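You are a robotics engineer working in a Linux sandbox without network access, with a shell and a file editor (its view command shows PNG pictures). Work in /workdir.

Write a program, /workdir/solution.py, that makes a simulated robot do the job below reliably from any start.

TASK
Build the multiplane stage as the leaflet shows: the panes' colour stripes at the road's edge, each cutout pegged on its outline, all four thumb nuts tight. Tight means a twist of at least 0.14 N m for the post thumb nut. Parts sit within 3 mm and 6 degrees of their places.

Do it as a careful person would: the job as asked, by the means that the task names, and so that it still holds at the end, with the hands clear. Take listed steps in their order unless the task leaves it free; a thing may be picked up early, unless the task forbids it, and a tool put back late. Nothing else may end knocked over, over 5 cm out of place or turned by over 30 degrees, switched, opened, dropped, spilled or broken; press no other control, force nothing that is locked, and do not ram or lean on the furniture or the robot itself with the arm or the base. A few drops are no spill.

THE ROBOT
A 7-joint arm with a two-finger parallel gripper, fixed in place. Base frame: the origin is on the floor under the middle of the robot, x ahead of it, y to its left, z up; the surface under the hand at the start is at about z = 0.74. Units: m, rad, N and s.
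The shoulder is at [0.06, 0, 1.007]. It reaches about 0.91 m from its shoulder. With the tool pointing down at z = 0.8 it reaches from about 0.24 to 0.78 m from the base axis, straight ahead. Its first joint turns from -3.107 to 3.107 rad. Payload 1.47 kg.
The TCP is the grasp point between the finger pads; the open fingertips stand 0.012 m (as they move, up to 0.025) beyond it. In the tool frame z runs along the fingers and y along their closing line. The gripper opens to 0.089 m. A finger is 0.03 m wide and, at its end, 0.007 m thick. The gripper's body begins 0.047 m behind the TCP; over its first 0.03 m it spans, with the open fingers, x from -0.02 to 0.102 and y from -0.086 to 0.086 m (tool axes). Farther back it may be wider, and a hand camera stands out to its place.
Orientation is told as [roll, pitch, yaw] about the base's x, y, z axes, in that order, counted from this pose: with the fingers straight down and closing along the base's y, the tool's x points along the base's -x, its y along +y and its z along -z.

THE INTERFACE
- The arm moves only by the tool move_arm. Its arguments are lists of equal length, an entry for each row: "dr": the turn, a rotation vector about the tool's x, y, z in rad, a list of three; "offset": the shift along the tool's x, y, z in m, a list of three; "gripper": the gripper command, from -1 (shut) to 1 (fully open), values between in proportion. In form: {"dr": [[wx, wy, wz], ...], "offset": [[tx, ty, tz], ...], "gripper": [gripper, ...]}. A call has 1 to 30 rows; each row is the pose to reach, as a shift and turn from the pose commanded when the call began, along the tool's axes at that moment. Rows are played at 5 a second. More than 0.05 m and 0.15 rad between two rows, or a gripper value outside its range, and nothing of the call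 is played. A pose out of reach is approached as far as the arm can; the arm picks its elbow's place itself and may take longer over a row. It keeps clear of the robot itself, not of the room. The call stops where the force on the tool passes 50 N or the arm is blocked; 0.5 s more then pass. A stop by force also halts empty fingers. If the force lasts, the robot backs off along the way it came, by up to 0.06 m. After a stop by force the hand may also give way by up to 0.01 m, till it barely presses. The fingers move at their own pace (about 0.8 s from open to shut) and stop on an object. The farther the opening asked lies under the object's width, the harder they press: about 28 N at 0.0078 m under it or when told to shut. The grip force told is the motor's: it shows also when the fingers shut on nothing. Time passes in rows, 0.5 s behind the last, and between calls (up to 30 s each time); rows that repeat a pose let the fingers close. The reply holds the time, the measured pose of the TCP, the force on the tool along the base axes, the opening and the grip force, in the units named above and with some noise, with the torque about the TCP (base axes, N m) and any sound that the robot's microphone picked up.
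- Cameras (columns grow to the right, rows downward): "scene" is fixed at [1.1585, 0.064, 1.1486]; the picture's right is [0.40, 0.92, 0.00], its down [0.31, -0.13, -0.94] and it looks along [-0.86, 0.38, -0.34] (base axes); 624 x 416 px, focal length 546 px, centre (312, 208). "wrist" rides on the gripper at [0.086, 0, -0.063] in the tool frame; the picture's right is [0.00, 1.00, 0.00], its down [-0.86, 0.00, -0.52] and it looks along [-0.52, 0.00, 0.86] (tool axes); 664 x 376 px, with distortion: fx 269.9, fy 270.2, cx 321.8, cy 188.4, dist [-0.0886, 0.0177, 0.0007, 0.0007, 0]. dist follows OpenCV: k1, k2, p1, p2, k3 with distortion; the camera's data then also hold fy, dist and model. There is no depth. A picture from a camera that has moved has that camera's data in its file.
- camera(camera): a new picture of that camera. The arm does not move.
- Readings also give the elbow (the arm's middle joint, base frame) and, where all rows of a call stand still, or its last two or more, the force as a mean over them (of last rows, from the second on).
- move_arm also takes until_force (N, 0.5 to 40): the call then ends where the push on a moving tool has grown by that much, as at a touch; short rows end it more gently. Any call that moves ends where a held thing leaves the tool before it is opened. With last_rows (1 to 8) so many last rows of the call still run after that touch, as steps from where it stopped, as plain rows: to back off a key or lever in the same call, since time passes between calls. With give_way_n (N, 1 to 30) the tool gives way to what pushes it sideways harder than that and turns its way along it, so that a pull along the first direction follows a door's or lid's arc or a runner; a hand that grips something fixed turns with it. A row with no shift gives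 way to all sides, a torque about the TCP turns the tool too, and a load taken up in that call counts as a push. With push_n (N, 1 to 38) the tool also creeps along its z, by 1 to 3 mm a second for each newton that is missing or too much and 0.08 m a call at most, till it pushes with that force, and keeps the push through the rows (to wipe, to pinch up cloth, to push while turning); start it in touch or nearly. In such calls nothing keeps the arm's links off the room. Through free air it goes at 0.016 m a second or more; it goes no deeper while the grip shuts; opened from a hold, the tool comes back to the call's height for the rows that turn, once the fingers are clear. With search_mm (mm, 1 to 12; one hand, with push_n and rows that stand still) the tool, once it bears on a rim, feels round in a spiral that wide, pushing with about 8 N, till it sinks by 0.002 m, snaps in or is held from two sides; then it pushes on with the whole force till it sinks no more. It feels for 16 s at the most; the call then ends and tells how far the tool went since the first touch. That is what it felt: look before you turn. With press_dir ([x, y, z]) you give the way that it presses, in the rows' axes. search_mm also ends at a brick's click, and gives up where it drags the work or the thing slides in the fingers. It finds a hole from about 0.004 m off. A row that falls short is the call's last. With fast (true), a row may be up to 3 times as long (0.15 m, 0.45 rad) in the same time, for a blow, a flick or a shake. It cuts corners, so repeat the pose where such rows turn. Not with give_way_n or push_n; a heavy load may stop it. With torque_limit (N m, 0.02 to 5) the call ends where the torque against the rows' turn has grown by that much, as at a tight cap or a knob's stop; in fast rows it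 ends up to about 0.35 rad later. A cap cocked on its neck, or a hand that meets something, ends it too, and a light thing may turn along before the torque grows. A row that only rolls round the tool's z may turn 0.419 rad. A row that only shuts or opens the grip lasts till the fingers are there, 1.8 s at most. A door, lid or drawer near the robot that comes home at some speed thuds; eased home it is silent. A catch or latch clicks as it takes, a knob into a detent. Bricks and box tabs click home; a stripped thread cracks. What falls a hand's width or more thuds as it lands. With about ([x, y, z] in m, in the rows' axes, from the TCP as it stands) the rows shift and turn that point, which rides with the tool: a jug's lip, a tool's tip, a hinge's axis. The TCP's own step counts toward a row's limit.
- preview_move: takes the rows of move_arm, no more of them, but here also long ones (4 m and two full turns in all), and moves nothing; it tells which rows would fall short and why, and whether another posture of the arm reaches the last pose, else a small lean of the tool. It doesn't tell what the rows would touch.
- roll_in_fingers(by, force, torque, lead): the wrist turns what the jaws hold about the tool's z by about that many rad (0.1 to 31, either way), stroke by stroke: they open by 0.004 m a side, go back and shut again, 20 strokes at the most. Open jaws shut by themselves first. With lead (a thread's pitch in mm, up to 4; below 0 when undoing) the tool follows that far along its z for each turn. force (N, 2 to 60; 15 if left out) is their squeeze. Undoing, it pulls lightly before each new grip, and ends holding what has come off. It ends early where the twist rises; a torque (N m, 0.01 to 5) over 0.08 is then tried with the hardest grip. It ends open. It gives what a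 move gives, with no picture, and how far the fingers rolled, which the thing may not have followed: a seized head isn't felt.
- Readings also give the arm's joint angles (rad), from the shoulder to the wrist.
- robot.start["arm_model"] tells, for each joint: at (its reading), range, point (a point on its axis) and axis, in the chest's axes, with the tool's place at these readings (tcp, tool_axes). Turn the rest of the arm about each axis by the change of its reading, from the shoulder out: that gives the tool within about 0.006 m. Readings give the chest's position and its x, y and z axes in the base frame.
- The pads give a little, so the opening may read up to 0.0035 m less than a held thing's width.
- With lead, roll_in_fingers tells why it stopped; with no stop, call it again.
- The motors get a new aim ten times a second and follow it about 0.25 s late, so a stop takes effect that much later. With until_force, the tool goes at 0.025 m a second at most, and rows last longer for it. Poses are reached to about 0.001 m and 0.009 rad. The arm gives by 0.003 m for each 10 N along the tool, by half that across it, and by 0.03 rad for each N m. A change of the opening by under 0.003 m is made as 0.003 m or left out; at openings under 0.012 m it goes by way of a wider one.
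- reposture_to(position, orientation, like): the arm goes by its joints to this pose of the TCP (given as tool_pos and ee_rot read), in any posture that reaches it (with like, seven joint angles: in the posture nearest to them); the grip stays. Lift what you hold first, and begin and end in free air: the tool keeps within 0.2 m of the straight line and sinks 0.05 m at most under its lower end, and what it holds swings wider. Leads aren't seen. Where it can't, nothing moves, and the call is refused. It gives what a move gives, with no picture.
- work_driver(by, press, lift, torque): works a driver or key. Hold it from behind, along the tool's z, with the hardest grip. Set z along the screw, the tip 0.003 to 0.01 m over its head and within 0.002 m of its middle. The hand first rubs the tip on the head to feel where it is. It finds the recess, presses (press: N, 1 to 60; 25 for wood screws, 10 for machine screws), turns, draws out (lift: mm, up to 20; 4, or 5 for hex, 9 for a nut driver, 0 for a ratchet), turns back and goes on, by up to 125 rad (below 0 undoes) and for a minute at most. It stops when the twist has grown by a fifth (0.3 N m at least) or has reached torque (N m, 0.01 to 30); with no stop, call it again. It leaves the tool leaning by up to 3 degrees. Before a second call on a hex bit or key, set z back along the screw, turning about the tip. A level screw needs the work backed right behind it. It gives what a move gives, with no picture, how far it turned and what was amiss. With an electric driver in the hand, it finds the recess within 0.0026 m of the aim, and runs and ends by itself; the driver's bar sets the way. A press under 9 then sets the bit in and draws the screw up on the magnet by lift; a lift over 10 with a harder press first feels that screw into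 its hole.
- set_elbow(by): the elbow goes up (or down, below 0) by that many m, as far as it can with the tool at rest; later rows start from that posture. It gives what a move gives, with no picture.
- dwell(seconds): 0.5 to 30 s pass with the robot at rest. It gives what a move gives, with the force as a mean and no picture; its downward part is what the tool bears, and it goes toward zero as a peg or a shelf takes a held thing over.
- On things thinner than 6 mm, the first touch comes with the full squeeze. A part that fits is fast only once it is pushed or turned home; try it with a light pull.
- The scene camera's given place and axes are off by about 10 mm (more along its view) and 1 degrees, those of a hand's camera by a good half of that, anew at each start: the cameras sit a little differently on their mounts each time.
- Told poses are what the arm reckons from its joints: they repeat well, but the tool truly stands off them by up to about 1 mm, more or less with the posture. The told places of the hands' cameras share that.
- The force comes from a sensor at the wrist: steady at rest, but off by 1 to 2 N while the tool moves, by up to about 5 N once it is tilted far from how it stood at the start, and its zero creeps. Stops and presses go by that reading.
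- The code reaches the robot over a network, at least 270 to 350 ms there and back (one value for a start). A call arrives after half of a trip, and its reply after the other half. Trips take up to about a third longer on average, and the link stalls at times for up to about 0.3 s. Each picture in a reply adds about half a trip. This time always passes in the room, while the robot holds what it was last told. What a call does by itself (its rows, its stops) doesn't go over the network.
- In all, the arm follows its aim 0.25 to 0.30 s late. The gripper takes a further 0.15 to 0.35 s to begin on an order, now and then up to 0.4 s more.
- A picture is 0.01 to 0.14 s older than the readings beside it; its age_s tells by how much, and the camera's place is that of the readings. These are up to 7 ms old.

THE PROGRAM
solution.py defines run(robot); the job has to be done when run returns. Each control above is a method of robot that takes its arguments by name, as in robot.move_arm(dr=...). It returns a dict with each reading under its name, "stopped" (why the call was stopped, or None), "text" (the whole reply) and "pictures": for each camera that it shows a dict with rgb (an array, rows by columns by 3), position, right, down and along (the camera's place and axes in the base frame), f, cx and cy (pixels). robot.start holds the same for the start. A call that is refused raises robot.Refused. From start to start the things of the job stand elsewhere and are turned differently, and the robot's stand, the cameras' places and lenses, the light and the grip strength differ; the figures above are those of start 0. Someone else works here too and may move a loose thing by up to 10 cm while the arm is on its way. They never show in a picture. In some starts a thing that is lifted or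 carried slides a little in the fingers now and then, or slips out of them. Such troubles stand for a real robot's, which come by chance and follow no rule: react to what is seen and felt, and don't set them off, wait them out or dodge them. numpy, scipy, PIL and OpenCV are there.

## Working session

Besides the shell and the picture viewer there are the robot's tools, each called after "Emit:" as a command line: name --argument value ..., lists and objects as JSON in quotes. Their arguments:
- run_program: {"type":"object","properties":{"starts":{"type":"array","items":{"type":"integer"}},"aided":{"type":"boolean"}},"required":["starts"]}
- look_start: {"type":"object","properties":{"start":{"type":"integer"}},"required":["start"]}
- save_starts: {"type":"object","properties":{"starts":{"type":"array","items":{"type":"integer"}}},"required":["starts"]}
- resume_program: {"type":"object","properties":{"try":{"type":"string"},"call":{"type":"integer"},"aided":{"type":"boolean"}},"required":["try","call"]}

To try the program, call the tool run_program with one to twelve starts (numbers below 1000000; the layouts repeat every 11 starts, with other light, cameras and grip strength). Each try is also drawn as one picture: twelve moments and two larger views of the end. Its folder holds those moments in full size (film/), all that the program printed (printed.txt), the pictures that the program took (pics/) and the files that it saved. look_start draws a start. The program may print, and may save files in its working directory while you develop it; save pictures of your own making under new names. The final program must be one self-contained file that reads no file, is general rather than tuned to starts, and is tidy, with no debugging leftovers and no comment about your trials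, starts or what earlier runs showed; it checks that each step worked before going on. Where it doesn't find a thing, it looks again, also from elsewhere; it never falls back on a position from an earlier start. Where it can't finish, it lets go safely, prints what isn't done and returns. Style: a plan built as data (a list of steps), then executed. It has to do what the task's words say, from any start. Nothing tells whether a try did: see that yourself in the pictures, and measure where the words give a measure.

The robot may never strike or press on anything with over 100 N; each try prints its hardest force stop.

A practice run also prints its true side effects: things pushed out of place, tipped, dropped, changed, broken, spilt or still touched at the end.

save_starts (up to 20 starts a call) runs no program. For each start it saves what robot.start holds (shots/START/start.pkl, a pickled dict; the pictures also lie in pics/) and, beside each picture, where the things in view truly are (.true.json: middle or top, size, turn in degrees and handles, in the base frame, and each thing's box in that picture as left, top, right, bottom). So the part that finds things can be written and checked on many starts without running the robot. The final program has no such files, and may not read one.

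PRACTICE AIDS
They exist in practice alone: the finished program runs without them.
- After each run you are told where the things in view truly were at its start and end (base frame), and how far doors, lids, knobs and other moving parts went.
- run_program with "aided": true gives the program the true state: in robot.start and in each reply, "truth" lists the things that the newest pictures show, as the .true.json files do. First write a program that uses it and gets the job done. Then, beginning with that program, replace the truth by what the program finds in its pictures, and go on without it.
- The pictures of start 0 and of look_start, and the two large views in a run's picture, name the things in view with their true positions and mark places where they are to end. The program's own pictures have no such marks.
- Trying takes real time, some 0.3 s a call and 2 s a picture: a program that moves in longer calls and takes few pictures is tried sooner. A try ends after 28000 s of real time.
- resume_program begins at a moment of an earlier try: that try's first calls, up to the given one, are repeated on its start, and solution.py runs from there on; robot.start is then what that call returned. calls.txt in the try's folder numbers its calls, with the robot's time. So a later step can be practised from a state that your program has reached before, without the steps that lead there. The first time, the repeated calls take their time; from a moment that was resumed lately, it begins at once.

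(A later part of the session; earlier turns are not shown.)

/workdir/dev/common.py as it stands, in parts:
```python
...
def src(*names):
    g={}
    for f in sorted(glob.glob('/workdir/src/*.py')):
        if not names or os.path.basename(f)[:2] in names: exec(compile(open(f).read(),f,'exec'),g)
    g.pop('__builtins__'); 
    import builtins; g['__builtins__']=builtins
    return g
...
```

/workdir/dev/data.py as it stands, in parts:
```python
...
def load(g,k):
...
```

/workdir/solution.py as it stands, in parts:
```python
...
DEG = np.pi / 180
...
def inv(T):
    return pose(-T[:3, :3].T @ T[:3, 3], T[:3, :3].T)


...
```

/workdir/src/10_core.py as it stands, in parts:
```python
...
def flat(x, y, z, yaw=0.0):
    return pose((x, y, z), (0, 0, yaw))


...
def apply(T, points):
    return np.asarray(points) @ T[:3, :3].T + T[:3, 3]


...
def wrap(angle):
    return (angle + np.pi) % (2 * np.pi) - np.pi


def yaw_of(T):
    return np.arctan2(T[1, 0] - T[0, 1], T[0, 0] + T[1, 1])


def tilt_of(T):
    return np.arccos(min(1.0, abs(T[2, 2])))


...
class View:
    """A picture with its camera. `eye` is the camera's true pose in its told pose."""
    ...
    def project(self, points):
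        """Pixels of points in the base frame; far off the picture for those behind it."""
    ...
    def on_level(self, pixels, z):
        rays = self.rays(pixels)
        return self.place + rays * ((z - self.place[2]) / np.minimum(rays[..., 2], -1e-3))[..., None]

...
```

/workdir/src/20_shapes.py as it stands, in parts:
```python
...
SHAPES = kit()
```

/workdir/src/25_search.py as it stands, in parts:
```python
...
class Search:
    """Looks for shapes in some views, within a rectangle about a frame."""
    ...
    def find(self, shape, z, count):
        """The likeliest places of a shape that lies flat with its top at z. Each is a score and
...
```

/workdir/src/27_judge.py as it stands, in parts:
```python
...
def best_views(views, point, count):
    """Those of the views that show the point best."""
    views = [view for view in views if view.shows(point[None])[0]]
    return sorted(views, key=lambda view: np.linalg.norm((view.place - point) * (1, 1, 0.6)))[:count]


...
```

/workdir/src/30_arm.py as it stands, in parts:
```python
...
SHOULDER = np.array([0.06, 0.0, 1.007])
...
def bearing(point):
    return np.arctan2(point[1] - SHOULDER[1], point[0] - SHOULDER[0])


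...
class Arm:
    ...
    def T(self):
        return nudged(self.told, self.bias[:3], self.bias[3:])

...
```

```bash
cd /workdir; cat src/40_world.py src/50_grips.py; cat dev/t_plan.py dev/t_sur.py dev/x4.py dev/data.py dev/common.py
```

```text
# ---------------------------------------------------------------- what stands where

BLOCK_HEIGHT = 8 * MM
LEAFLET_FOOT, LEAFLET_LEAN = 0.115, 62 * DEG
ROOM, LEAST_ROOM = 6 * MM, 1.5 * MM


class Part:
    """A part of the kit. `seat` is its place on the stage once it is built in; `tried` holds the
    grips that failed where it lies now."""

    def __init__(self, shape, T, seat=None):
        self.shape, self.T, self.seat, self.tried = shape, T, seat, []

    @property
    def points(self):
        return apply(self.T, self.shape.body)


class World:
    """The stage, the parts and the ground, as they were last seen."""

    def __init__(self, stage):
        self.stage, self.parts = stage, []
        self.ground, self.mat = np.zeros((0, 3)), np.zeros((0, 3))

    @property
    def built(self):
        return [part for part in self.parts if part.seat is not None]

    @property
    def loose(self):
        return [part for part in self.parts if part.seat is None]

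    def move_stage(self, stage):
        self.stage = stage
        for part in self.built:
            part.T = stage @ part.seat

    def chart_ground(self, search):
        """Maps the table, the mat, and the wooden blocks on which panes and cutouts wait."""
        chart = search.chart(MAT_Z)
        green = ndimage.binary_opening(chart.layer("mat") > 100, iterations=3)
        labels = ndimage.label(green)[0]
        cells = np.argwhere(green & (np.bincount(labels.ravel())[labels] > 800))[:, ::-1]
        if len(cells) < 5000:
            raise Trouble("the mat was not found")
        outline = np.rint(cv2.boxPoints(cv2.minAreaRect(cells.astype(np.float32)))).astype(np.int32)
        mat = cv2.fillConvexPoly(np.zeros(green.shape, np.uint8), outline, 1) > 0
        xy = chart.points[..., :2]
        solid = [part.points[:, :2] for part in self.parts if part.shape.kind != "pane"]
        covered = cKDTree(np.vstack(solid + [apply(self.stage, SHAPES["base"].body)[:, :2]])).query(xy)[0] < 5 * MM
        wood = search.chart(MAT_Z + BLOCK_HEIGHT).layer("wood") > 80
        blocks = ndimage.binary_opening(wood & ndimage.binary_erosion(mat, iterations=4) & ~covered, np.ones((2, 2)))
        self.ground = np.dstack([xy, np.where(mat, MAT_Z, TABLE_Z) + blocks * BLOCK_HEIGHT]).reshape(-1, 3)
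        self.mat = self.ground[ndimage.binary_erosion(mat, iterations=2).ravel()]

    def after(self, steps):
        """The world as it will be when these steps are done."""
        world, names = copy.copy(self), [step.part for step in steps]
        world.parts = self.built + [part for part in self.loose
                                    if names.count(part.shape.name) < sum(other.shape is part.shape for other in self.loose)]
        for step in steps:
            world.parts.append(Part(SHAPES[step.part], self.stage @ seat_of(step), seat_of(step)))
        return world

    def intrusion(self, T, boxes=BODY_BOXES):
        """How far boxes that ride with the pose reach into the room where the leaflet may lean."""
        wall = self.stage @ pose((0, LEAFLET_FOOT, 0), (LEAFLET_LEAN, 0, 0))
        return max(0.0, -lowest(inv(wall) @ T, boxes))

    def obstacles(self, near, without=None):
        """Points on all that stands about a place."""
        points = [self.ground[np.abs(self.ground[:, :2] - near[:2]).max(1) < 0.14],
                  apply(self.stage, SHAPES["base"].body)] + [part.points for part in self.parts if part is not without]
        points = np.vstack(points)
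        return points[np.linalg.norm(points[:, :2] - near[:2], axis=1) < 0.3]


def gap_to(T, boxes, points):
    """How near boxes that ride with the pose come to the points, up to ROOM."""
    local = apply(inv(T), points)
    local = local[((local > boxes[:, 0].min(0) - ROOM) & (local < boxes[:, 1].max(0) + ROOM)).all(1), None]
    outside = np.maximum(boxes[:, 0] - local, local - boxes[:, 1])
    return np.linalg.norm(np.maximum(outside, 0), axis=2).min(initial=ROOM)


def hand_gap(poses, opening, points):
    """How near the hand comes to the points at any of the poses. What stays under it doesn't count."""
    fingers, gap = finger_boxes(opening), ROOM
    for T in poses:
        beside = points[points[:, 2] > lowest(T, fingers) - 1.2 * MM]
        gap = min(gap, gap_to(T, fingers, beside), gap_to(T, BODY_BOXES, beside))
        if gap < LEAST_ROOM:
            break
    return gap


def crowding(gap):
    """What a gap adds to the cost of a way of doing something."""
    return np.inf if gap < LEAST_ROOM else 4 * (1 - gap / ROOM) ** 2 + (1 - gap / ROOM)


# ---------------------------------------------------------------- choosing grips

RELEASE_GAP, STANDOFF = 7 * MM, 0.04
EASY = 5.0
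Way = namedtuple("Way", "grasp flip lean depth gap shift skew roll level")


class Grip:
    """A way to take a part that lies at T. `tool` is the tool's pose for it, `opening` that of the
    fingers on their way in, and `holds` are the poses that the part may then have in the tool:
    skewed fingers turn it into line as they shut."""

    def __init__(self, way, T):
        grasp, lean, roll = way.grasp, way.lean, way.roll
        self.way, self.width, self.lift = way, grasp.width, UP
        self.opening = grasp.width / np.cos(way.skew) + 0.034 * abs(np.tan(way.skew)) + way.depth * abs(np.sin(roll)) + way.gap
        from_corner = min(FINGER_WIDTH / 2, 0.3 * way.depth / max(abs(np.sin(lean)), 1e-6))
        contact = np.array([np.sign(lean) * (from_corner - FINGER_WIDTH / 2) + way.shift, 0, tip_reach(grasp.width)])
        sunk = (way.depth - (from_corner + np.sign(lean) * way.shift) * abs(np.sin(lean))
                - (grasp.width / 2 + 7 * MM) * abs(np.sin(roll)))
        frame = flat(*(apply(T, grasp.point) - apply(flat(0, 0, 0, yaw_of(T)), grasp.point)), yaw_of(T)) if way.level else T
        yaw = grasp.angle + (way.flip - 0.5) * np.pi
        self.tool, *aligned = (frame @ pose(grasp.point - sunk * UP - axes @ contact, axes) for axes in (
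            tool_axes(yaw + way.skew, lean, roll), tool_axes(yaw, lean, roll), tool_axes(yaw, lean)))
        self.holds = [inv(tool) @ T for tool in aligned[:2 if roll else 1]]


def ways_to_grip(shape, fetching):
    """The ways to grip a shape as (cost, way), the cheapest first. A part that is only fetched to
    a better place may be taken more steeply and askew."""
    leans = {"riser": [0, 10, 20, 30], "pane": [0, 10, 20], "cutout": [0, 10, 20, 30, 40], "nut": [0, 5, 8, 11]}[shape.kind]
    lean_cost = 1 / 2 if shape.kind == "nut" and not fetching else 1 / 12
    depths = {1.0: 0, 0.72: {"pane": 3.0, "nut": 0.3}.get(shape.kind, 1.5)}
    shifts, skews, rolls, levels = [0], [0], [0], [False]
    if fetching:
        leans = [0, 10, 20, 30, 40, 47, 54, 60]
        if shape.kind == "nut":
            shifts = [0, 8, -8]
        elif shape.kind == "pane":
            skews = [0, 10, -10, 20, -20]
        elif shape.kind == "riser":
            depths, skews, rolls = {1.2: 0, 1.0: 0.5}, [0, 15, -15, 30, -30, 45, -45], [0, 10, -10, 20, -20]
        else:
            depths, levels = {2.0: 0.5, 1.6: 0.5, 1.3: 0.5, 1.0: 0, 0.72: 1.5}, [False, True]
    ways = []
    for grasp, flip, lean, depth, gap, shift, skew, roll, level in itertools.product(
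            shape.grasps, (0, 1), leans + [-lean for lean in leans[1:5]], depths, (12, 7), shifts, skews, rolls, levels):
        cost = (grasp.cost / (3 if fetching else 1) + abs(lean) * lean_cost + (lean / 40) ** 2 + 0.2 * (lean < 0) + depths[depth]
                + 0.1 * (gap < 12) + abs(shift) / 8 + abs(skew) * shape.radius / 0.9 + abs(roll) / 3 + level * (1 + 3 * (depth < 1.2)))
        ways.append((cost, Way(grasp, flip, lean * DEG, grasp.depth * depth, gap * MM, shift * MM, skew * DEG, roll * DEG, level)))
    return sorted(ways, key=lambda way: way[0])


def backed_off(T, by):
    return T @ flat(0, 0, -by)


class Site:
    """The surroundings of a place, with what it costs to work there."""

    def __init__(self, world, part, T):
        self.world, self.shape, self.T, self.known = world, part.shape, T, {}
        self.others, self.own = world.obstacles(T[:3, 3], part), apply(T, part.shape.body)

    def strain(self, tool):
        """The cost of a tool pose near the end of the arm's range, or near the leaflet."""
        spare, twist = wrist_pose(tool)
        if spare < 3 * MM or abs(twist) > 2.55 or tool[2, 2] > -0.4:
            return np.inf
        return (max(0, 1 - spare / 0.015) + max(0, abs(twist) - 2.0) + 0.05 * abs(twist)
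                + 200 * self.world.intrusion(tool))

    def taking(self, grip):
        """The cost of taking the part with a grip; also settles the direction of its lift."""
        tool = grip.tool
        cost = self.strain(tool)
        if cost < np.inf:
            way_in = [backed_off(tool, by) for by in (0, 0.01, 0.025, STANDOFF)]
            cost += crowding(hand_gap(way_in, grip.opening, np.vstack([self.others, self.own])))
        if cost == np.inf:
            return cost
        overhead, lifts = self.others[self.others[:, 2] > self.own[:, 2].max() + 8 * MM], []
        for direction in (UP, -tool[:3, 2]):
            shifts = [6 * MM * UP + by * direction for by in (0, 0.015, 0.03, 0.05, 0.08)]
            gap = min(hand_gap([tool] + [nudged(tool, shift) for shift in shifts], grip.width, self.others),
                      *(gap_to(nudged(self.T, shift), self.shape.bounds, overhead) for shift in shifts))
            lifts.append((crowding(gap), len(lifts), direction))
        extra, _, grip.lift = min(lifts)
        return cost + extra

    def lowering(self, tool, width, entry):
        """The cost of lowering the tool to a pose from over the entry height, and of opening it there."""
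        key = (np.round(tool, 3) + 0.0).tobytes()
            cost = self.strain(tool) + self.strain(raised(tool, entry + 5 * MM))
            if cost < np.inf:
                way_down = [raised(tool, by) for by in (0, 0.008, 0.02, 0.035, 0.055)]
                cost += crowding(min(hand_gap(way_down, width + RELEASE_GAP, self.others), hand_gap([tool], width, self.others)))
            self.known[key] = cost

    def seating(self, hold, width, entry):
        """The cheapest (cost, yaw) at which the part, held at `hold`, goes into its seat here."""
        folds = self.shape.folds or 24
        return min((self.lowering(self.T @ flat(0, 0, 0, yaw) @ inv(hold), width, entry), yaw)
                   for yaw in 2 * np.pi * np.arange(folds) / folds)


def choose_grip(world, part, step=None, T=None, limit=np.inf, seat=None):
    """The cheapest (cost, grip) that takes a part from T to its seat for the step; without a step,
    one that only fetches it."""
    site, best = Site(world, part, part.T if T is None else T), (limit, None)
    seat = seat or step and Site(world, part, world.stage @ seat_of(step))
    for cost, way in ways_to_grip(part.shape, step is None):
        if cost >= best[0]:
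            break
        grip = Grip(way, site.T)
        cost += sum(2 + 2 * (tried.flip == way.flip and tried.lean == way.lean) for tried in part.tried if tried.grasp is way.grasp)
        cost += site.taking(grip)
        if step and cost < best[0]:
            cost += seat.seating(grip.holds[0], grip.width, entry_of(step))[0]
        if cost < best[0]:
            best = cost, grip
    return best


def resting_places(world, part):
    """Poses at which a part could be set down for a new grip: a pane on the tips of the posts,
    beside its holes, and other parts on the open mat. A cutout stays tipped as it is."""
    shape = part.shape
    if shape.kind == "pane":
        return [world.stage @ flat(x, 0, POST_HEIGHT * MM + shape.height, yaw) for yaw in (0, np.pi) for x in (-0.012, 0.012)]
    lying = flat(0, 0, 0, -yaw_of(part.T)) @ pose(turn=part.T[:3, :3]) if shape.kind == "cutout" else np.eye(4)
    lying = raised(lying, -apply(lying, shape.body)[:, 2].min())
    things = np.vstack([world.ground[world.ground[:, 2] > MAT_Z + MM], apply(world.stage, SHAPES["base"].body)]
                       + [other.points for other in world.parts if other is not part])
    things, mat, places = cKDTree(things[:, :2]), cKDTree(world.mat[:, :2]), []
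    middles = world.mat[::11]
    for middle in middles[things.query(middles[:, :2])[0] > 17 * MM]:
        for turn in np.arange(0, 360 / shape.folds if shape.folds else 1, 45) * DEG:
            T = flat(*middle[:2], MAT_Z, yaw_of(world.stage) + turn) @ lying
            footprint = apply(T, shape.body[::5])[:, :2]
            room = things.query(footprint)[0].min()
            if room > 7 * MM and mat.query(footprint)[0].max() < CELL:
                places.append((np.linalg.norm(middle[:2] - world.stage[:2, 3]) - 12 * min(room, 0.025), T))
    return [T for _, T in sorted(places, key=lambda place: place[0])]


def choose_rest(world, part, hold, width, step, later):
    """Where to set down a part that is held at `hold`, so that in the world `later` it can be taken
    to its seat."""
    seat, best, passed = Site(later, part, later.stage @ seat_of(step)), (np.inf, None), []
    for T in resting_places(world, part):
        if any(np.abs(difference(T, other) / (0.02, 0.02, 1, 9, 9, 0.3)).max() < 1 for other in passed):
            continue
        cost, yaw = Site(world, part, T).seating(hold, width, 0)
        if cost < EASY:
            passed.append(T)
            T = T @ flat(0, 0, 0, yaw)
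            cost += choose_grip(later, part, step, T, limit=min(best[0], 2 * EASY), seat=seat)[0]
            best = min(best, (cost, T), key=lambda place: place[0])
        if best[0] < 1 + len(passed) / 6:
            break
    return best[1]
from data import *
import time
g=src(); globals().update(g)
def desc(gr): w=gr.way; return 'g%d,%d/%d l%d d%.0f'%(w[0].point[0]*1000,w[0].point[1]*1000,w[0].angle/DEG,round(w[2]/DEG),w[3]*1000)+(' gap7' if w.gap<.01 else '')+''.join(' %s%d'%(n,round(x)) for n,x in (('sh',w.shift*1000),('sk',w.skew/DEG),('ro',w.roll/DEG),('lev',w.level)) if x)+('' if gr.lift is UP else ' axial')
for k in map(int,sys.argv[1:]):
    d=load(g,k); res,mat=pickle.load(open(f'/workdir/tmp/sur{k}.pkl','rb')); V=[v for v in d['V'] if v.tag=='survey']
    for v in V: v.image*=np.float32(334/mat.sum())
    w=World(d['S']); w.parts=[Part(SHAPES[n],T) for n,Ts in res.items() for T in Ts]
    se=Search(V,d['S']@flat(.04,-.07,0),(1.15,.6)); w.chart_ground(se)
    cv2.imwrite(f'/workdir/tmp/g{k}.png',((w.ground[:,2].reshape(200,-1)-.74)*14000)[::-1].astype(np.uint8))
    t0=time.time(); out=[]
    def xy(T): return None if T is None else '(%d,%d)'%tuple(apply(inv(w.stage),T[:3,3])[:2]*1000)
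    def fetch(p,step,later):
        t=time.time(); c,gr=choose_grip(w,p)
        if gr is None: out.append(step.part+' IMPOSSIBLE '+xy(p.T)); return
        T=choose_rest(w,p,gr.holds[0],gr.width,step,later); out.append('%s %s FETCH %.1f %s -> %s [%.0fs]'%(step.part[:6],xy(p.T),c,desc(gr),xy(T),time.time()-t))
        if T is not None: p.T=T
    for p in w.loose:
        i=[s.part for s in PLAN].index(p.shape.name)
        if i and np.linalg.norm(p.T[:2,3]-w.stage[:2,3])<0.2:
            later=w.after(PLAN[:i])
            if not choose_grip(later,p,PLAN[i],limit=EASY)[1]: fetch(p,PLAN[i],later)
    out.append('|')
    for step in PLAN:
        ps=[p for p in w.loose if p.shape.name==step.part]
        (c,gr),p=min(((choose_grip(w,p,step,limit=12),p) for p in ps),key=lambda x:x[0][0])
        if c>EASY and (gr is None or choose_grip(w,p,limit=c-4)[1]):
            fetch(p,step,w); c,gr=choose_grip(w,p,step)
        if c>3.5: out.append('%s: %.1f %s'%(step.part[:6],c,gr and desc(gr)))
        p.seat=seat_of(step); w.move_stage(w.stage)
    print('L',k%11,'%.0fs'%(time.time()-t0),'; '.join(out),flush=True)
from data import *
import time
g=src(); globals().update(g)
def centre(sh,T): return apply(T,(0,0,0.005 if sh.kind=='pane' else -sh.height/2))
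for k in map(int,sys.argv[1:]):
    d=load(g,k); t=time.time(); V=[v for v in d['V'] if v.tag=='survey']
    frame=d['S']@flat(.04,-.07,0); se=Search(V,frame,(1.15,.6))
    ch=se.chart(.75); P=apply(inv(d['S']),ch.points); m=(abs(P[...,0])<.33)&(P[...,1]<.07)&(P[...,1]>-.2)&ch.shown
    mat=np.median(ch.colours[m],0); 
    for v in d['V']: v.image*=np.float32(334/mat.sum())
    se=Search(V,frame,(1.15,.6)); res={}; line=[]; taken=[]
    for name,sh in sorted(SHAPES.items(),key=lambda i:-i[1].radius):
        if name=='base': continue
        n={'riser':2,'nut':4}.get(sh.kind,1)
        top={'pane':[.760],'cutout':[.765,.757],'nut':[.762]}.get(sh.kind,[MAT_Z+sh.height,TABLE_Z+sh.height])
        tr=[t_ for t_ in d['things'] if t_['name']==name]; fs=[]
        for f in pick_out(se,sh,n,top,taken):
            taken.append((sh,f.T)); t_=min(tr,key=lambda t_:np.linalg.norm(centre(sh,f.T)-t_['centre'])); e=np.linalg.norm(centre(sh,f.T)-t_['centre'])
            fs.append((f.merit,f.score,0,e,f.T,tilt_of(f.T)/DEG-t_['tilt'],wrap((yaw_of(f.T)-t_['yaw']*DEG)*sh.folds)/DEG/max(sh.folds,1)))
        res[name]=[f[4] for f in fs]
        line.append(name[:5]+':'+','.join('%d'%(f[0]*100)+('' if sh.kind=='nut' or (f[3]<.0035 and abs(f[5])<4.5 and (abs(f[6])<4 or name=='sun')) else '!(%d,%d,%d)'%(f[3]*1000,f[5],f[6])) for i,f in enumerate(fs))+'?'*(n-len(fs)))
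    print(k,round(time.time()-t),' '.join(line),flush=True)
    pickle.dump((res,mat),open(f'/workdir/tmp/sur{k}.pkl','wb'))

import pickle
def travel(a,goal,z=0.90):
    r=a.move(raised(a.aim,max(0,z-a.aim[2,3])),raised(goal,max(0,z-goal[2,3])),goal)
    e=np.array(a.reading['elbow'])-SHOULDER; b=bearing(a.T[:3,3]-HAND_LENGTH*a.T[:3,2])
    print(file=open('log.txt','a'),*('at',a.T[:3,3].round(3),'err',(difference(a.T,goal)*1000).round(1),'q',a.reading['joint angles'],'tw %.2f'%wrist_pose(a.T)[1],'swivel %.3f'%(e[1]*np.cos(b)-e[0]*np.sin(b)),a.reading['clock'],r))
def run(robot):
    a=Arm(robot); base=SHAPES['base']; Z=0.759; log=[]; truth={}
    def look(tag):
        p=robot.camera(camera='wrist'); v=a.view_of(p['pictures']['wrist']); log.append((tag,p['pictures']['wrist'],a.opening,p.get('truth'))); return v
    a.unwind(); print(a.reading['joint angles'])
    sv=View(robot.start['pictures']['scene'])
    g=sorted([c for v in (sv,a.first_view) for c in Search(v,v.on_level(v.centre+(0,20),Z),1.2).find(base,Z,2)],key=lambda c:-c[0])
    S=g[0][1]
    travel(a,overlook(S[:3,3],bearing(S[:3,3])-np.pi,20*DEG,0.30)); V=[look('first')]
    c=Search(V[0],S[:3,3],0.6).find(base,Z,1); print(c[0][0]); S=c[0][1]
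    mid=bearing(S[:3,3])-np.pi
    for yaw,lean in ((-90,20),(-45,-10),(45,-10),(90,20)):
        travel(a,overlook(S[:3,3],mid+yaw*DEG,lean*DEG,0.23)); V.append(look('cal'))
    f=fit_edges(base.edges,S,V,[.02,.02,.003,.001,.001,.1],(16,16,12,12,8,6,4,3,2,2,2),eye_sigma=[.006]*3+[.012]*3)
    S=f.T; print('CAL',f.score,S[:3,3],rotvec(S),difference(a.eye,np.eye(4))*1000)
    for x,y in ((0,.03),(-.27,.03),(-.28,-.12),(-.05,-.12),(.17,-.12),(.39,-.12),(.29,.03)):
        travel(a,overlook(apply(S,(x,y,0)),yaw_of(S)-np.pi/2,20*DEG,0.30)); look('survey')
    pickle.dump(dict(log=log,S=S,eye=a.eye,truth=robot.start.get('truth')),open('data.pkl','wb'))
from common import *
def load(g,k):
    f=sorted(glob.glob(f'/workdir/runs/*_start{k}/data.pkl'))[-1]; d=pickle.load(open(f,'rb')); V=[]
    for tag,p,op,tr in d['log']:
        v=g['View'](p,d['eye']); v.tool=v.told@g['inv'](g['MOUNT']); v=v.hidden_by(v.tool,np.vstack([g['finger_boxes'](op+.001),g['BODY_BOXES'][:1]])); v.tag=tag; V.append(v)
    d['V']=V
    d['S']=g['fit_edges'](g['SHAPES']['base'].edges,d['S'],V,[.02,.02,.003,.001,.001,.1],(4,3,2,2,2),eye_sigma=[.006]*3+[.012]*3).T
    th=json.load(open(glob.glob(f'/workdir/shots/{k%11}/pics/*wrist.true.json')[0]))['things']
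    def nm(n):
        return n.replace(' cutout','').replace('skating ','').replace('post ','') if 'pane' not in n else n.split()[2]+' pane'
    d['things']=[dict(t,name=nm(t['name'])) for t in th]
    return d
import sys,pickle,glob,json,os
import numpy as np,cv2
np.set_printoptions(precision=4,suppress=True,linewidth=160)
def src(*names):
    g={}
    for f in sorted(glob.glob('/workdir/src/*.py')):
        if not names or os.path.basename(f)[:2] in names: exec(compile(open(f).read(),f,'exec'),g)
    g.pop('__builtins__'); 
    import builtins; g['__builtins__']=builtins
    return g
def pic(f):
    if f.endswith('.pkl'):
        r=pickle.load(open(f,'rb')); return r['pictures'].get('wrist') or r['pictures']['scene']
    p=json.load(open(f[:-4]+'.json')); p['rgb']=cv2.imread(f)[...,::-1].copy(); return p
def overlay(view,items,s=2,crop=None):
    im=cv2.resize(np.clip(view.image,0,255).astype(np.uint8)[...,::-1],None,fx=s,fy=s,interpolation=cv2.INTER_CUBIC); allp=[]
    for e,T in items:
        i,p,o=e.seen(T,view); allp.append(p)
        for u,v in (p+0.5)*s-0.5: cv2.circle(im,(int(u*16),int(v*16)),12,(255,0,255),-1,cv2.LINE_AA,4)
    if crop:
        p=np.vstack(allp); c=((p.min(0)+p.max(0))/2*s).astype(int) if len(p) else np.array([332*s,188*s],int)
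        w,h=crop; im=cv2.copyMakeBorder(im,h,h,w,w,0); im=im[c[1]+h//2:c[1]+h//2+h,c[0]+w//2:c[0]+w//2+w]
    return im
def rect(view,T,w,h,res):
    u,v=np.meshgrid((np.arange(int(round(w/res)))+.5)*res-w/2,h/2-(np.arange(int(round(h/res)))+.5)*res)
    P=np.stack([u,v,0*u],-1)*1e-3@T[:3,:3].T+T[:3,3]; uv=view.project(P)
    return view.sample(uv,how=cv2.INTER_CUBIC),view.shows(P,uv)
def ruler(im,w,h,res,step=10,lines=False):
    im=np.ascontiguousarray(np.clip(im,0,255).astype(np.uint8)[...,::-1])
    for k in range(-50,51):
        x=int(round((k*step+w/2)/res-.5)); y=int(round((h/2-k*step)/res-.5))
        if 0<=x<im.shape[1]: cv2.line(im,(x,0),(x,8),(255,0,255),1); cv2.putText(im,str(k*step),(x-8,20),0,0.35,(255,0,255),1)
        if 0<=y<im.shape[0]: cv2.line(im,(0,y),(8,y),(255,0,255),1); cv2.putText(im,str(k*step),(10,y+4),0,0.35,(255,0,255),1)
    return im
from sheet import sheet
```

```bash
cd /workdir; cat dev/x1.py dev/x2.py; ls runs
```

```text
import pickle
def st(a,tag):
    l=a.reading; print(tag,np.round(a.T[:3,3],4),l['ee_rot'],'F',l['ft_force'],'T',l['ft_torque'],'op',l['opening'],l['grasp_force'],(l['stopped'] or '')[:50],l['clock'],l.get('sound',''))
def cam_pose(c,yaw,lean):
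    R=tool_axes(yaw,lean); return pose(np.array(c)-R@MOUNT[:3,3],R)
def aim_pose(p,yaw,lean,dist):
    R=tool_axes(yaw,lean); d=R@MOUNT[:3,:3]@unit([0,-0.15,1]); return cam_pose(np.array(p)-d*dist,yaw,lean)
def travel(a,goal,z=0.91,pivot=(0,0,0)):
    A=raised(a.aim,max(0,z-a.aim[2,3])); B=raised(goal,max(0,z-goal[2,3]))
    r=a.move(A,B,goal,pivot=pivot)
    if r: print('STOP',r)
def grasp_pose(g,flip=0):
    ang=g.angle+flip*np.pi-np.pi/2
    return pose(g.point+[0,0,tip_reach(g.width)-g.depth],tool_axes(ang))
def place(a,robot,S,name,T0,gi,flip,goal,entry,points,force,depth):
    sh=SHAPES[name]; g=sh.grasps[gi]; G=grasp_pose(g,flip)
    a.width=g.width+0.014
    travel(a,aim_pose(T0[:3,3],tool_yaw(T0@G),0.25,0.17)); v1=a.look()
    travel(a,raised(T0@G,0.04),z=0.84); v2=a.look()
    f=fit_edges(sh.edges,T0,[v1,v2],[.003]*3+[.03]*3); print(name,'fit',f.score,difference(f.T,T0)*1000)
    P=pose(f.T[:3,3],flat(0,0,0,yaw_of(f.T))[:3,:3])@G
    a.move(raised(P,0.02)); a.slide((0,0,-0.02),5,0.004); st(a,'down')
    a.set_opening(0); st(a,'grip'); hold=inv(a.T)@f.T
    a.move(raised(a.aim,0.03),step=0.01); v=a.look(); print('w',a.weigh(),a.reading['ft_torque'])
    f=fit_edges(sh.edges,a.T@hold,[v],[.0015]*3+[.03]*3); print('held',f.score,f.count,difference(f.T,a.T@hold)*1000,f.spread*1000); hold=inv(a.T)@f.T
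    hover=raised(S@goal,entry+0.005)
    travel(a,hover@inv(hold),pivot=hold[:3,3],z=hover[2,3]+0.045 if sh.kind!='cutout' else 0.90)
    for it in range(2):
        v=a.look()
        f=fit_edges(sh.edges,a.T@hold,[v],[.0007]*3+[.01]*3,(4,3,2,2)); print('held',f.score,f.count,difference(f.T,a.T@hold)*1000,f.spread*1000); hold=inv(a.T)@f.T
        b=fit_edges(SHAPES['base'].edges,S,[v],[.001,.001,.0005,.0005,.0005,.003],(3,2,2)); print('base',b.score,b.count,difference(b.T,S)*1000,b.spread*1000)
        hover=raised(b.T@goal,entry+0.003); t=a.reading['clock']
        print('settle',a.settle(hover@inv(hold),apply(hold,points))*1000,a.reading['clock']-t); st(a,'hover')
    for k in range(4):
        hit=a.slide((0,0,-0.003),force,0.001); st(a,'in')
        print('   rel',difference(a.T@hold,b.T@goal)*1000)
        if hit: break
    if not hit:
        hit=a.slide((0,0,(b.T@goal)[2,3]-(a.T@hold)[2,3]-0.003),5,0.003); st(a,'slide'); print('   rel',difference(a.T@hold,b.T@goal)*1000)
    a.look(); print(a.reading['text'])
    if sh.kind=='nut': return
    a.set_opening(g.width+0.008); st(a,'open'); a.move(raised(a.aim,0.07),step=0.02); a.look()
def run(robot):
    a=Arm(robot); S=flat(0.669,0,0.759,-np.pi/2); V=[]
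    for yaw,lean in ((-90,25),(-135,-5),(-180,25),(-225,-5),(-270,25)):
        travel(a,aim_pose(S[:3,3],yaw*DEG,lean*DEG,0.23)); V.append(a.look()); print(a.reading['joint angles'],wrist_pose(a.T))
    f=fit_edges(SHAPES['base'].edges,S,V,[.02,.02,.003,.001,.001,.1],(16,16,12,12,8,6,4,3,2,2,2),eye_sigma=[.006]*3+[.012]*3)
    S=f.T; print(f.score,S[:3,3],rotvec(S),difference(a.eye,np.eye(4))*1000)
    rp=np.array([(0,-.048,-.03),(0,.048,-.03)])
    place(a,robot,S,'tall riser',flat(.52,-.305,.779,-90*DEG),0,0,flat(.074,0,.030),.088,rp,2,0)
    place(a,robot,S,'tall riser',flat(.488,-.451,.770,119*DEG),0,1,flat(-.074,0,.030,np.pi),.088,rp,2,0)
    pp=np.array([(x,y,0) for x in (-.074,.074) for y in (-.048,.048)])
    place(a,robot,S,'blue pane',flat(.685,-.255,.760,-90*DEG),0,0,flat(0,0,.033),.058,pp,1.5,0)
    place(a,robot,S,'sun',flat(.465,.066,.763,-21*DEG),6,0,flat(.036,.0324,.041),.006,np.array([(-.008,0,-.014),(.008,0,-.014)]),2,0)

import pickle
def st(a,tag):
    l=a.reading; print(tag,np.round(a.T[:3,3],4),l['ee_rot'],'F',l['ft_force'],'T',l['ft_torque'],'op',l['opening'],l['grasp_force'],(l['stopped'] or '')[:50],l['clock'],l.get('sound',''))
def cam_pose(c,yaw,lean):
    R=tool_axes(yaw,lean); return pose(np.array(c)-R@MOUNT[:3,3],R)
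def aim_pose(p,yaw,lean,dist):
    R=tool_axes(yaw,lean); d=R@MOUNT[:3,:3]@unit([0,-0.15,1]); return cam_pose(np.array(p)-d*dist,yaw,lean)
def travel(a,goal,z=0.91,pivot=(0,0,0)):
    A=raised(a.aim,max(0,z-a.aim[2,3])); B=raised(goal,max(0,z-goal[2,3]))
    r=a.move(A,B,goal,pivot=pivot)
    if r: print('STOP',r)
def grasp_pose(g,flip=0):
    ang=g.angle+flip*np.pi-np.pi/2
    return pose(g.point+[0,0,tip_reach(g.width)-g.depth],tool_axes(ang))
def place(a,robot,S,name,T0,gi,flip,goal,entry,points,force,depth):
    sh=SHAPES[name]; g=sh.grasps[gi]; G=grasp_pose(g,flip)
    a.width=g.width+0.014
    travel(a,aim_pose(T0[:3,3],tool_yaw(T0@G),0.25,0.17)); v1=a.look()
    travel(a,raised(T0@G,0.04),z=0.84); v2=a.look()
    f=fit_edges(sh.edges,T0,[v1,v2],[.003]*3+[.03]*3); print(name,'fit',f.score,difference(f.T,T0)*1000)
    P=(f.T if tilt_of(f.T)>0.06 else pose(f.T[:3,3],flat(0,0,0,yaw_of(f.T))[:3,:3]))@G
    a.move(nudged(P,-0.02*P[:3,2])); a.slide(0.02*P[:3,2],5,0.004); st(a,'down')
    a.set_opening(0); st(a,'grip'); hold=inv(a.T)@f.T
    a.move(raised(a.aim,0.03),step=0.01); v=a.look(); print('w',a.weigh(),a.reading['ft_torque'])
    f=fit_edges(sh.edges,a.T@hold,[v],[.0015]*3+[.03]*3); print('held',f.score,f.count,difference(f.T,a.T@hold)*1000,f.spread*1000); hold=inv(a.T)@f.T
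    hover=raised(S@goal,entry+0.005)
    travel(a,hover@inv(hold),pivot=hold[:3,3],z=max(0.895,hover[2,3]+0.045))
    for it in range(1):
        v=a.look()
        f=fit_edges(sh.edges,a.T@hold,[v],[.0007]*3+[.01]*3,(4,3,2,2)); print('held',f.score,f.count,difference(f.T,a.T@hold)*1000,f.spread*1000); hold=inv(a.T)@f.T
        b=fit_edges(SHAPES['base'].edges,S,[v],[.001,.001,.0005,.0005,.0005,.003],(3,2,2)); print('base',b.score,b.count,difference(b.T,S)*1000,b.spread*1000)
        hover=raised(b.T@goal,entry+0.003); t=a.reading['clock']
        print('settle',a.settle(hover@inv(hold),apply(hold,points))*1000,a.reading['clock']-t); st(a,'hover')
    for k in range(1):
        hit=a.slide((0,0,-0.010),force,0.001); st(a,'in')
        print('   rel',difference(a.T@hold,b.T@goal)*1000)
        if hit: break
    if not hit:
        hit=a.slide((0,0,(b.T@goal)[2,3]-(a.T@hold)[2,3]-0.003),5,0.003); st(a,'slide'); print('   rel',difference(a.T@hold,b.T@goal)*1000)
    a.look()
    if sh.kind=='nut':
        for k in range(3):
            r=a.adopt(robot.roll_in_fingers(by=31,force=15,torque=0.22,lead=1.0)); print(r['text']); st(a,'roll'); a.width=a.opening; a.look()
            if r['stopped'] or 'twist' in r['text']: break
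    a.set_opening(g.width+0.008); st(a,'open'); a.move(raised(a.aim,0.07),step=0.02); a.look()
def run(robot):
    a=Arm(robot); a.eye[:]=pose(np.array([0.61,-1.82,-4.58])*1e-3,np.array([-5.17,3.89,-0.13])*1e-3); S=flat(0.6697,0,0.7592,-np.pi/2)
    rp=lambda h: np.array([(0,-.048,-h),(0,.048,-h)])
    pp=np.array([(x,y,0) for x in (-.074,.074) for y in (-.048,.048)])
    def cut(name,T,gi,flip,z):
        xy=[o[name] for o in OUTLINES.values() if name in o][0]
        place(a,robot,S,name,T,gi,flip,flat(xy[0]*MM,xy[1]*MM,z),.006,at_height(SHAPES[name].pegs,-14),2,0)
    cut('cloud',flat(.569,-.05,.755,-28*DEG)@pose(turn=(-21*DEG,0,0))@flat(0,0,.007),1,0,.041)
    place(a,robot,S,'medium riser',flat(.459,-.141,.773,72*DEG),0,1,flat(-.074,0,.057,np.pi),.055,rp(.024),2,0)
    place(a,robot,S,'medium riser',flat(.52,-.265,.773,-90*DEG),0,0,flat(.074,0,.057),.055,rp(.024),2,0)
    place(a,robot,S,'green pane',flat(.515,.255,.760,-90*DEG),1,0,flat(0,0,.060),.031,pp,1.5,0)
    cut('tree',flat(.545,.095,.765,-90*DEG),0,0,.068)
    cut('house',flat(.473,.010,.765,-90*DEG),0,0,.068)
    place(a,robot,S,'low riser',flat(.52,-.225,.767,-90*DEG),0,0,flat(.074,0,.078),.028,rp(.018),2,0)
    place(a,robot,S,'low riser',flat(.461,-.35,.767,86*DEG),0,1,flat(-.074,0,.078,np.pi),.028,rp(.018),2,0)
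    place(a,robot,S,'purple pane',flat(.685,.255,.760,-90*DEG),1,0,flat(0,0,.081),.010,pp,1.5,0)
    cut('ramp',flat(.546,.011,.765,-90*DEG),0,0,.089)
    cut('cat',flat(.473,-.075,.765,-90*DEG),1,0,.089)
    ends=np.array([(0,0,-0.013)])
    place(a,robot,S,'thumb nut',flat(.6306,.1163,.762,-90*DEG),0,0,flat(-.074,-.048,.094),.007,ends,2,0)
    place(a,robot,S,'thumb nut',flat(.6308,-.1168,.762,-90*DEG),0,0,flat(.074,-.048,.094),.007,ends,2,0)
002_start0
003_start0
004_start4
005_start4
006_start4
007_start4
008_start11
008_start12
008_start13
008_start14
008_start15
008_start16
008_start17
008_start18
008_start19
008_start20
008_start21
009_start22
009_start23
009_start24
009_start25
009_start26
009_start27
009_start28
009_start29
009_start30
009_start31
009_start32
```

View /workdir/start0/pics/000_scene.png

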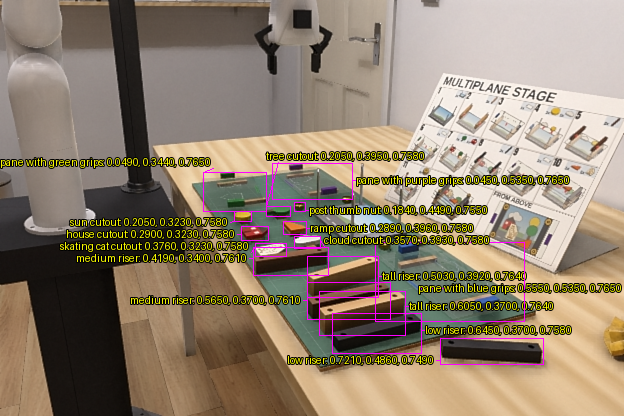

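```bash
cd /workdir/dev; cat > t_base.py <<'E'
from data import *
import time
g=src(); globals().update(g); base=SHAPES['base']; Z=.759
for k in range(22,33):
    d=load(g,k); S=d['S']; st=pickle.load(open(f'/workdir/shots/{k%11}/start.pkl','rb')); out=[]
    V=[View(st['pictures']['scene']),View(st['pictures']['wrist']),View(d['log'][0][1])]
    t=time.time()
    for v,size in zip(V,(1.2,1.2,.8)):
        c=Search([v],flat(*v.on_level(v.centre+(0,20),Z)),(size,size)).find(base,Z,3)
        out.append(' '.join('%.2f%s'%(s,'*' if np.linalg.norm((T-S)[:2,3])<.06 and abs(wrap(yaw_of(T)-yaw_of(S)))<.3 else '') for s,T in c))
    res,mat=pickle.load(open(f'/workdir/tmp/sur{k}.pkl','rb'))
    sun=[t_ for t_ in d['things'] if t_['name']=='sun'][0]
    P=np.array([apply(inv(S),T[:3,3]) for Ts in res.values() for T in Ts])
    print(k%11,' | '.join(out),'%.0fs'%(time.time()-t),'gain %.2f'%(334/mat.sum()),'sun',round(wrap(sun['yaw']*DEG-yaw_of(S))/DEG),sun['tilt'],'range',P.min(0)[:2].round(2),P.max(0)[:2].round(2),'r %.3f'%np.linalg.norm(S[:2,3]-SHOULDER[:2]),'yaw %.0f'%(wrap(yaw_of(S)-bearing(S[:3,3]))/DEG))
E
python t_base.py
```

```text
0 0.43* 0.37 0.33* | 0.67* 0.29 0.25 | 0.56* 0.40* 0.23* 1s gain 1.02 sun 0 0 range [-0.25 -0.2 ] [0.42 0.06] r 0.573 yaw -65
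1 0.24 0.23 0.23 | 0.51* 0.21* 0.17 | 0.51* 0.16* 0.15 1s gain 0.78 sun 11 22 range [-0.31 -0.22] [0.43 0.06] r 0.647 yaw -76
2 0.52* 0.41* 0.26* | 0.69* 0.27 0.22 | 0.81* 0.52* 0.30* 1s gain 0.99 sun 101 38 range [-0.33 -0.25] [0.41 0.06] r 0.650 yaw -53
3 0.53* 0.38* 0.34* | 0.23* 0.19* 0.16* | 0.76* 0.51* 0.46* 1s gain 0.97 sun 6 26 range [-0.26 -0.25] [0.41 0.04] r 0.639 yaw -63
4 0.48* 0.33* 0.33* | 0.44* 0.29* 0.28* | 0.81* 0.51* 0.30* 1s gain 1.00 sun 69 0 range [-0.26 -0.21] [0.45 0.06] r 0.610 yaw -90
5 0.54* 0.43* 0.21 | 0.70* 0.46* 0.44* | 0.79* 0.53* 0.29 1s gain 0.98 sun 170 0 range [-0.35 -0.22] [0.45 0.04] r 0.595 yaw -61
6 0.60* 0.44* 0.38* | 0.11 0.11 0.10 | 0.54* 0.21 0.20 1s gain 1.01 sun -30 0 range [-0.33 -0.25] [0.38 0.07] r 0.596 yaw -61
7 0.62* 0.26* 0.25 | 0.67* 0.43* 0.18 | 0.76* 0.51* 0.22 1s gain 1.04 sun 21 41 range [-0.28 -0.26] [0.45 0.09] r 0.618 yaw -67
8 0.55* 0.44* 0.27* | 0.67* 0.45* 0.43* | 0.60* 0.38* 0.18 1s gain 1.33 sun -15 6 range [-0.34 -0.2 ] [0.46 0.04] r 0.509 yaw -54
9 0.44* 0.26* 0.24* | 0.65* 0.23* 0.18 | 0.71* 0.45* 0.25* 1s gain 1.15 sun -13 24 range [-0.26 -0.25] [0.45 0.02] r 0.640 yaw -63
10 0.39* 0.35 0.30* | 0.48* 0.21* 0.16 | 0.82* 0.52* 0.28* 1s gain 1.02 sun 62 38 range [-0.29 -0.25] [0.39 0.08] r 0.596 yaw -61
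```

```bash
cd /workdir/dev; cat > t_sun.py <<'E'
from data import *
g=src(); globals().update(g); ims=[]
for k in range(22,33):
    d=load(g,k); S=d['S']; res,mat=pickle.load(open(f'/workdir/tmp/sur{k}.pkl','rb'))
    sun=[t_ for t_ in d['things'] if t_['name']=='sun'][0]; T=res['sun'][0]
    ax=np.arctan2(T[0,2],-T[1,2])
    print(k%11,'tilt',sun['tilt'],round(tilt_of(T)/DEG,1),'axis err',round(wrap(2*(ax-sun['yaw']*DEG))/2/DEG),'z',T[2,3].round(4))
    v=best_views(d['V'],T[:3,3],1)[0]; p=v.project(T[:3,3][None])[0].astype(int)
    im=cv2.copyMakeBorder(np.clip(v.image,0,255).astype(np.uint8)[...,::-1],40,40,40,40,0)[p[1]:p[1]+80,p[0]:p[0]+80]
    ims.append(cv2.resize(im,None,fx=2.5,fy=2.5,interpolation=cv2.INTER_CUBIC))
ims.append(ims[0]*0)
cv2.imwrite('/workdir/tmp/a.png',np.vstack([np.hstack(ims[:6]),np.hstack(ims[6:])]))
E
python t_sun.py; grep -h "^w \|^hover" ../runs/005_start4/printed.txt | head -12 | cut -c1-200
```

```text
0 tilt 0 0.2 axis err 48 z 0.7658
1 tilt 22 21.5 axis err -2 z 0.7626
2 tilt 38 38.3 axis err -61 z 0.7557
3 tilt 26 26.6 axis err -9 z 0.7522
4 tilt 0 0.5 axis err -53 z 0.7628
5 tilt 0 0.5 axis err -31 z 0.7624
6 tilt 0 1.2 axis err 64 z 0.7637
7 tilt 41 42.5 axis err -38 z 0.7569
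8 tilt 6 5.1 axis err -68 z 0.7631
9 tilt 24 23.3 axis err 8 z 0.7528
10 tilt 38 38.8 axis err -60 z 0.7559
w [-0.05  0.15 -0.58] [0.01, -0.02, 0.0]
hover [670.28 -73.65 892.63] [0.002, 0.0, -3.135] F [0.0, 0.0, -0.4] T [0.01, 0.0, 0.0] op 0.0179 28.0  39.0 
hover [669.7  -73.53 892.2 ] [0.002, 0.0, 3.14] F [0.2, 0.1, -0.5] T [0.0, 0.03, 0.01] op 0.0179 28.5  40.7 
w [ 0.22  0.06 -0.42] [0.0, 0.01, 0.0]
hover [669.03  74.   889.96] [0.0, 0.005, -3.141] F [0.1, 0.0, -0.3] T [0.0, 0.01, 0.01] op 0.0179 28.3  79.1 
hover [669.82  74.32 890.77] [0.0, -0.002, -3.14] F [0.2, 0.0, -0.4] T [0.01, 0.03, 0.0] op 0.0179 27.7  87.0 
w [ 0.06 -0.02 -1.14] [0.11, 0.01, 0.01]
hover [669.78  96.05 878.85] [-0.002, 0.003, 3.14] F [0.0, 0.0, -0.8] T [0.11, -0.01, 0.01] op 0.0122 28.0  130.0 
hover [669.38  97.09 878.25] [0.0, 0.003, 3.141] F [-0.1, -0.2, -1.2] T [0.13, -0.02, 0.01] op 0.0122 28.0  137.9 
w [-0.02 -0.03 -0.3 ] [0.01, 0.01, 0.0]
hover [701.49 -35.26 827.36] [0.003, -0.02, -1.576] F [0.3, 0.1, 0.0] T [0.0, 0.03, 0.01] op 0.032 28.1  179.5 
hover [701.57 -35.25 827.44] [0.003, -0.019, -1.576] F [0.0, 0.1, -0.1] T [0.0, -0.01, 0.01] op 0.032 28.1  181.3 
```

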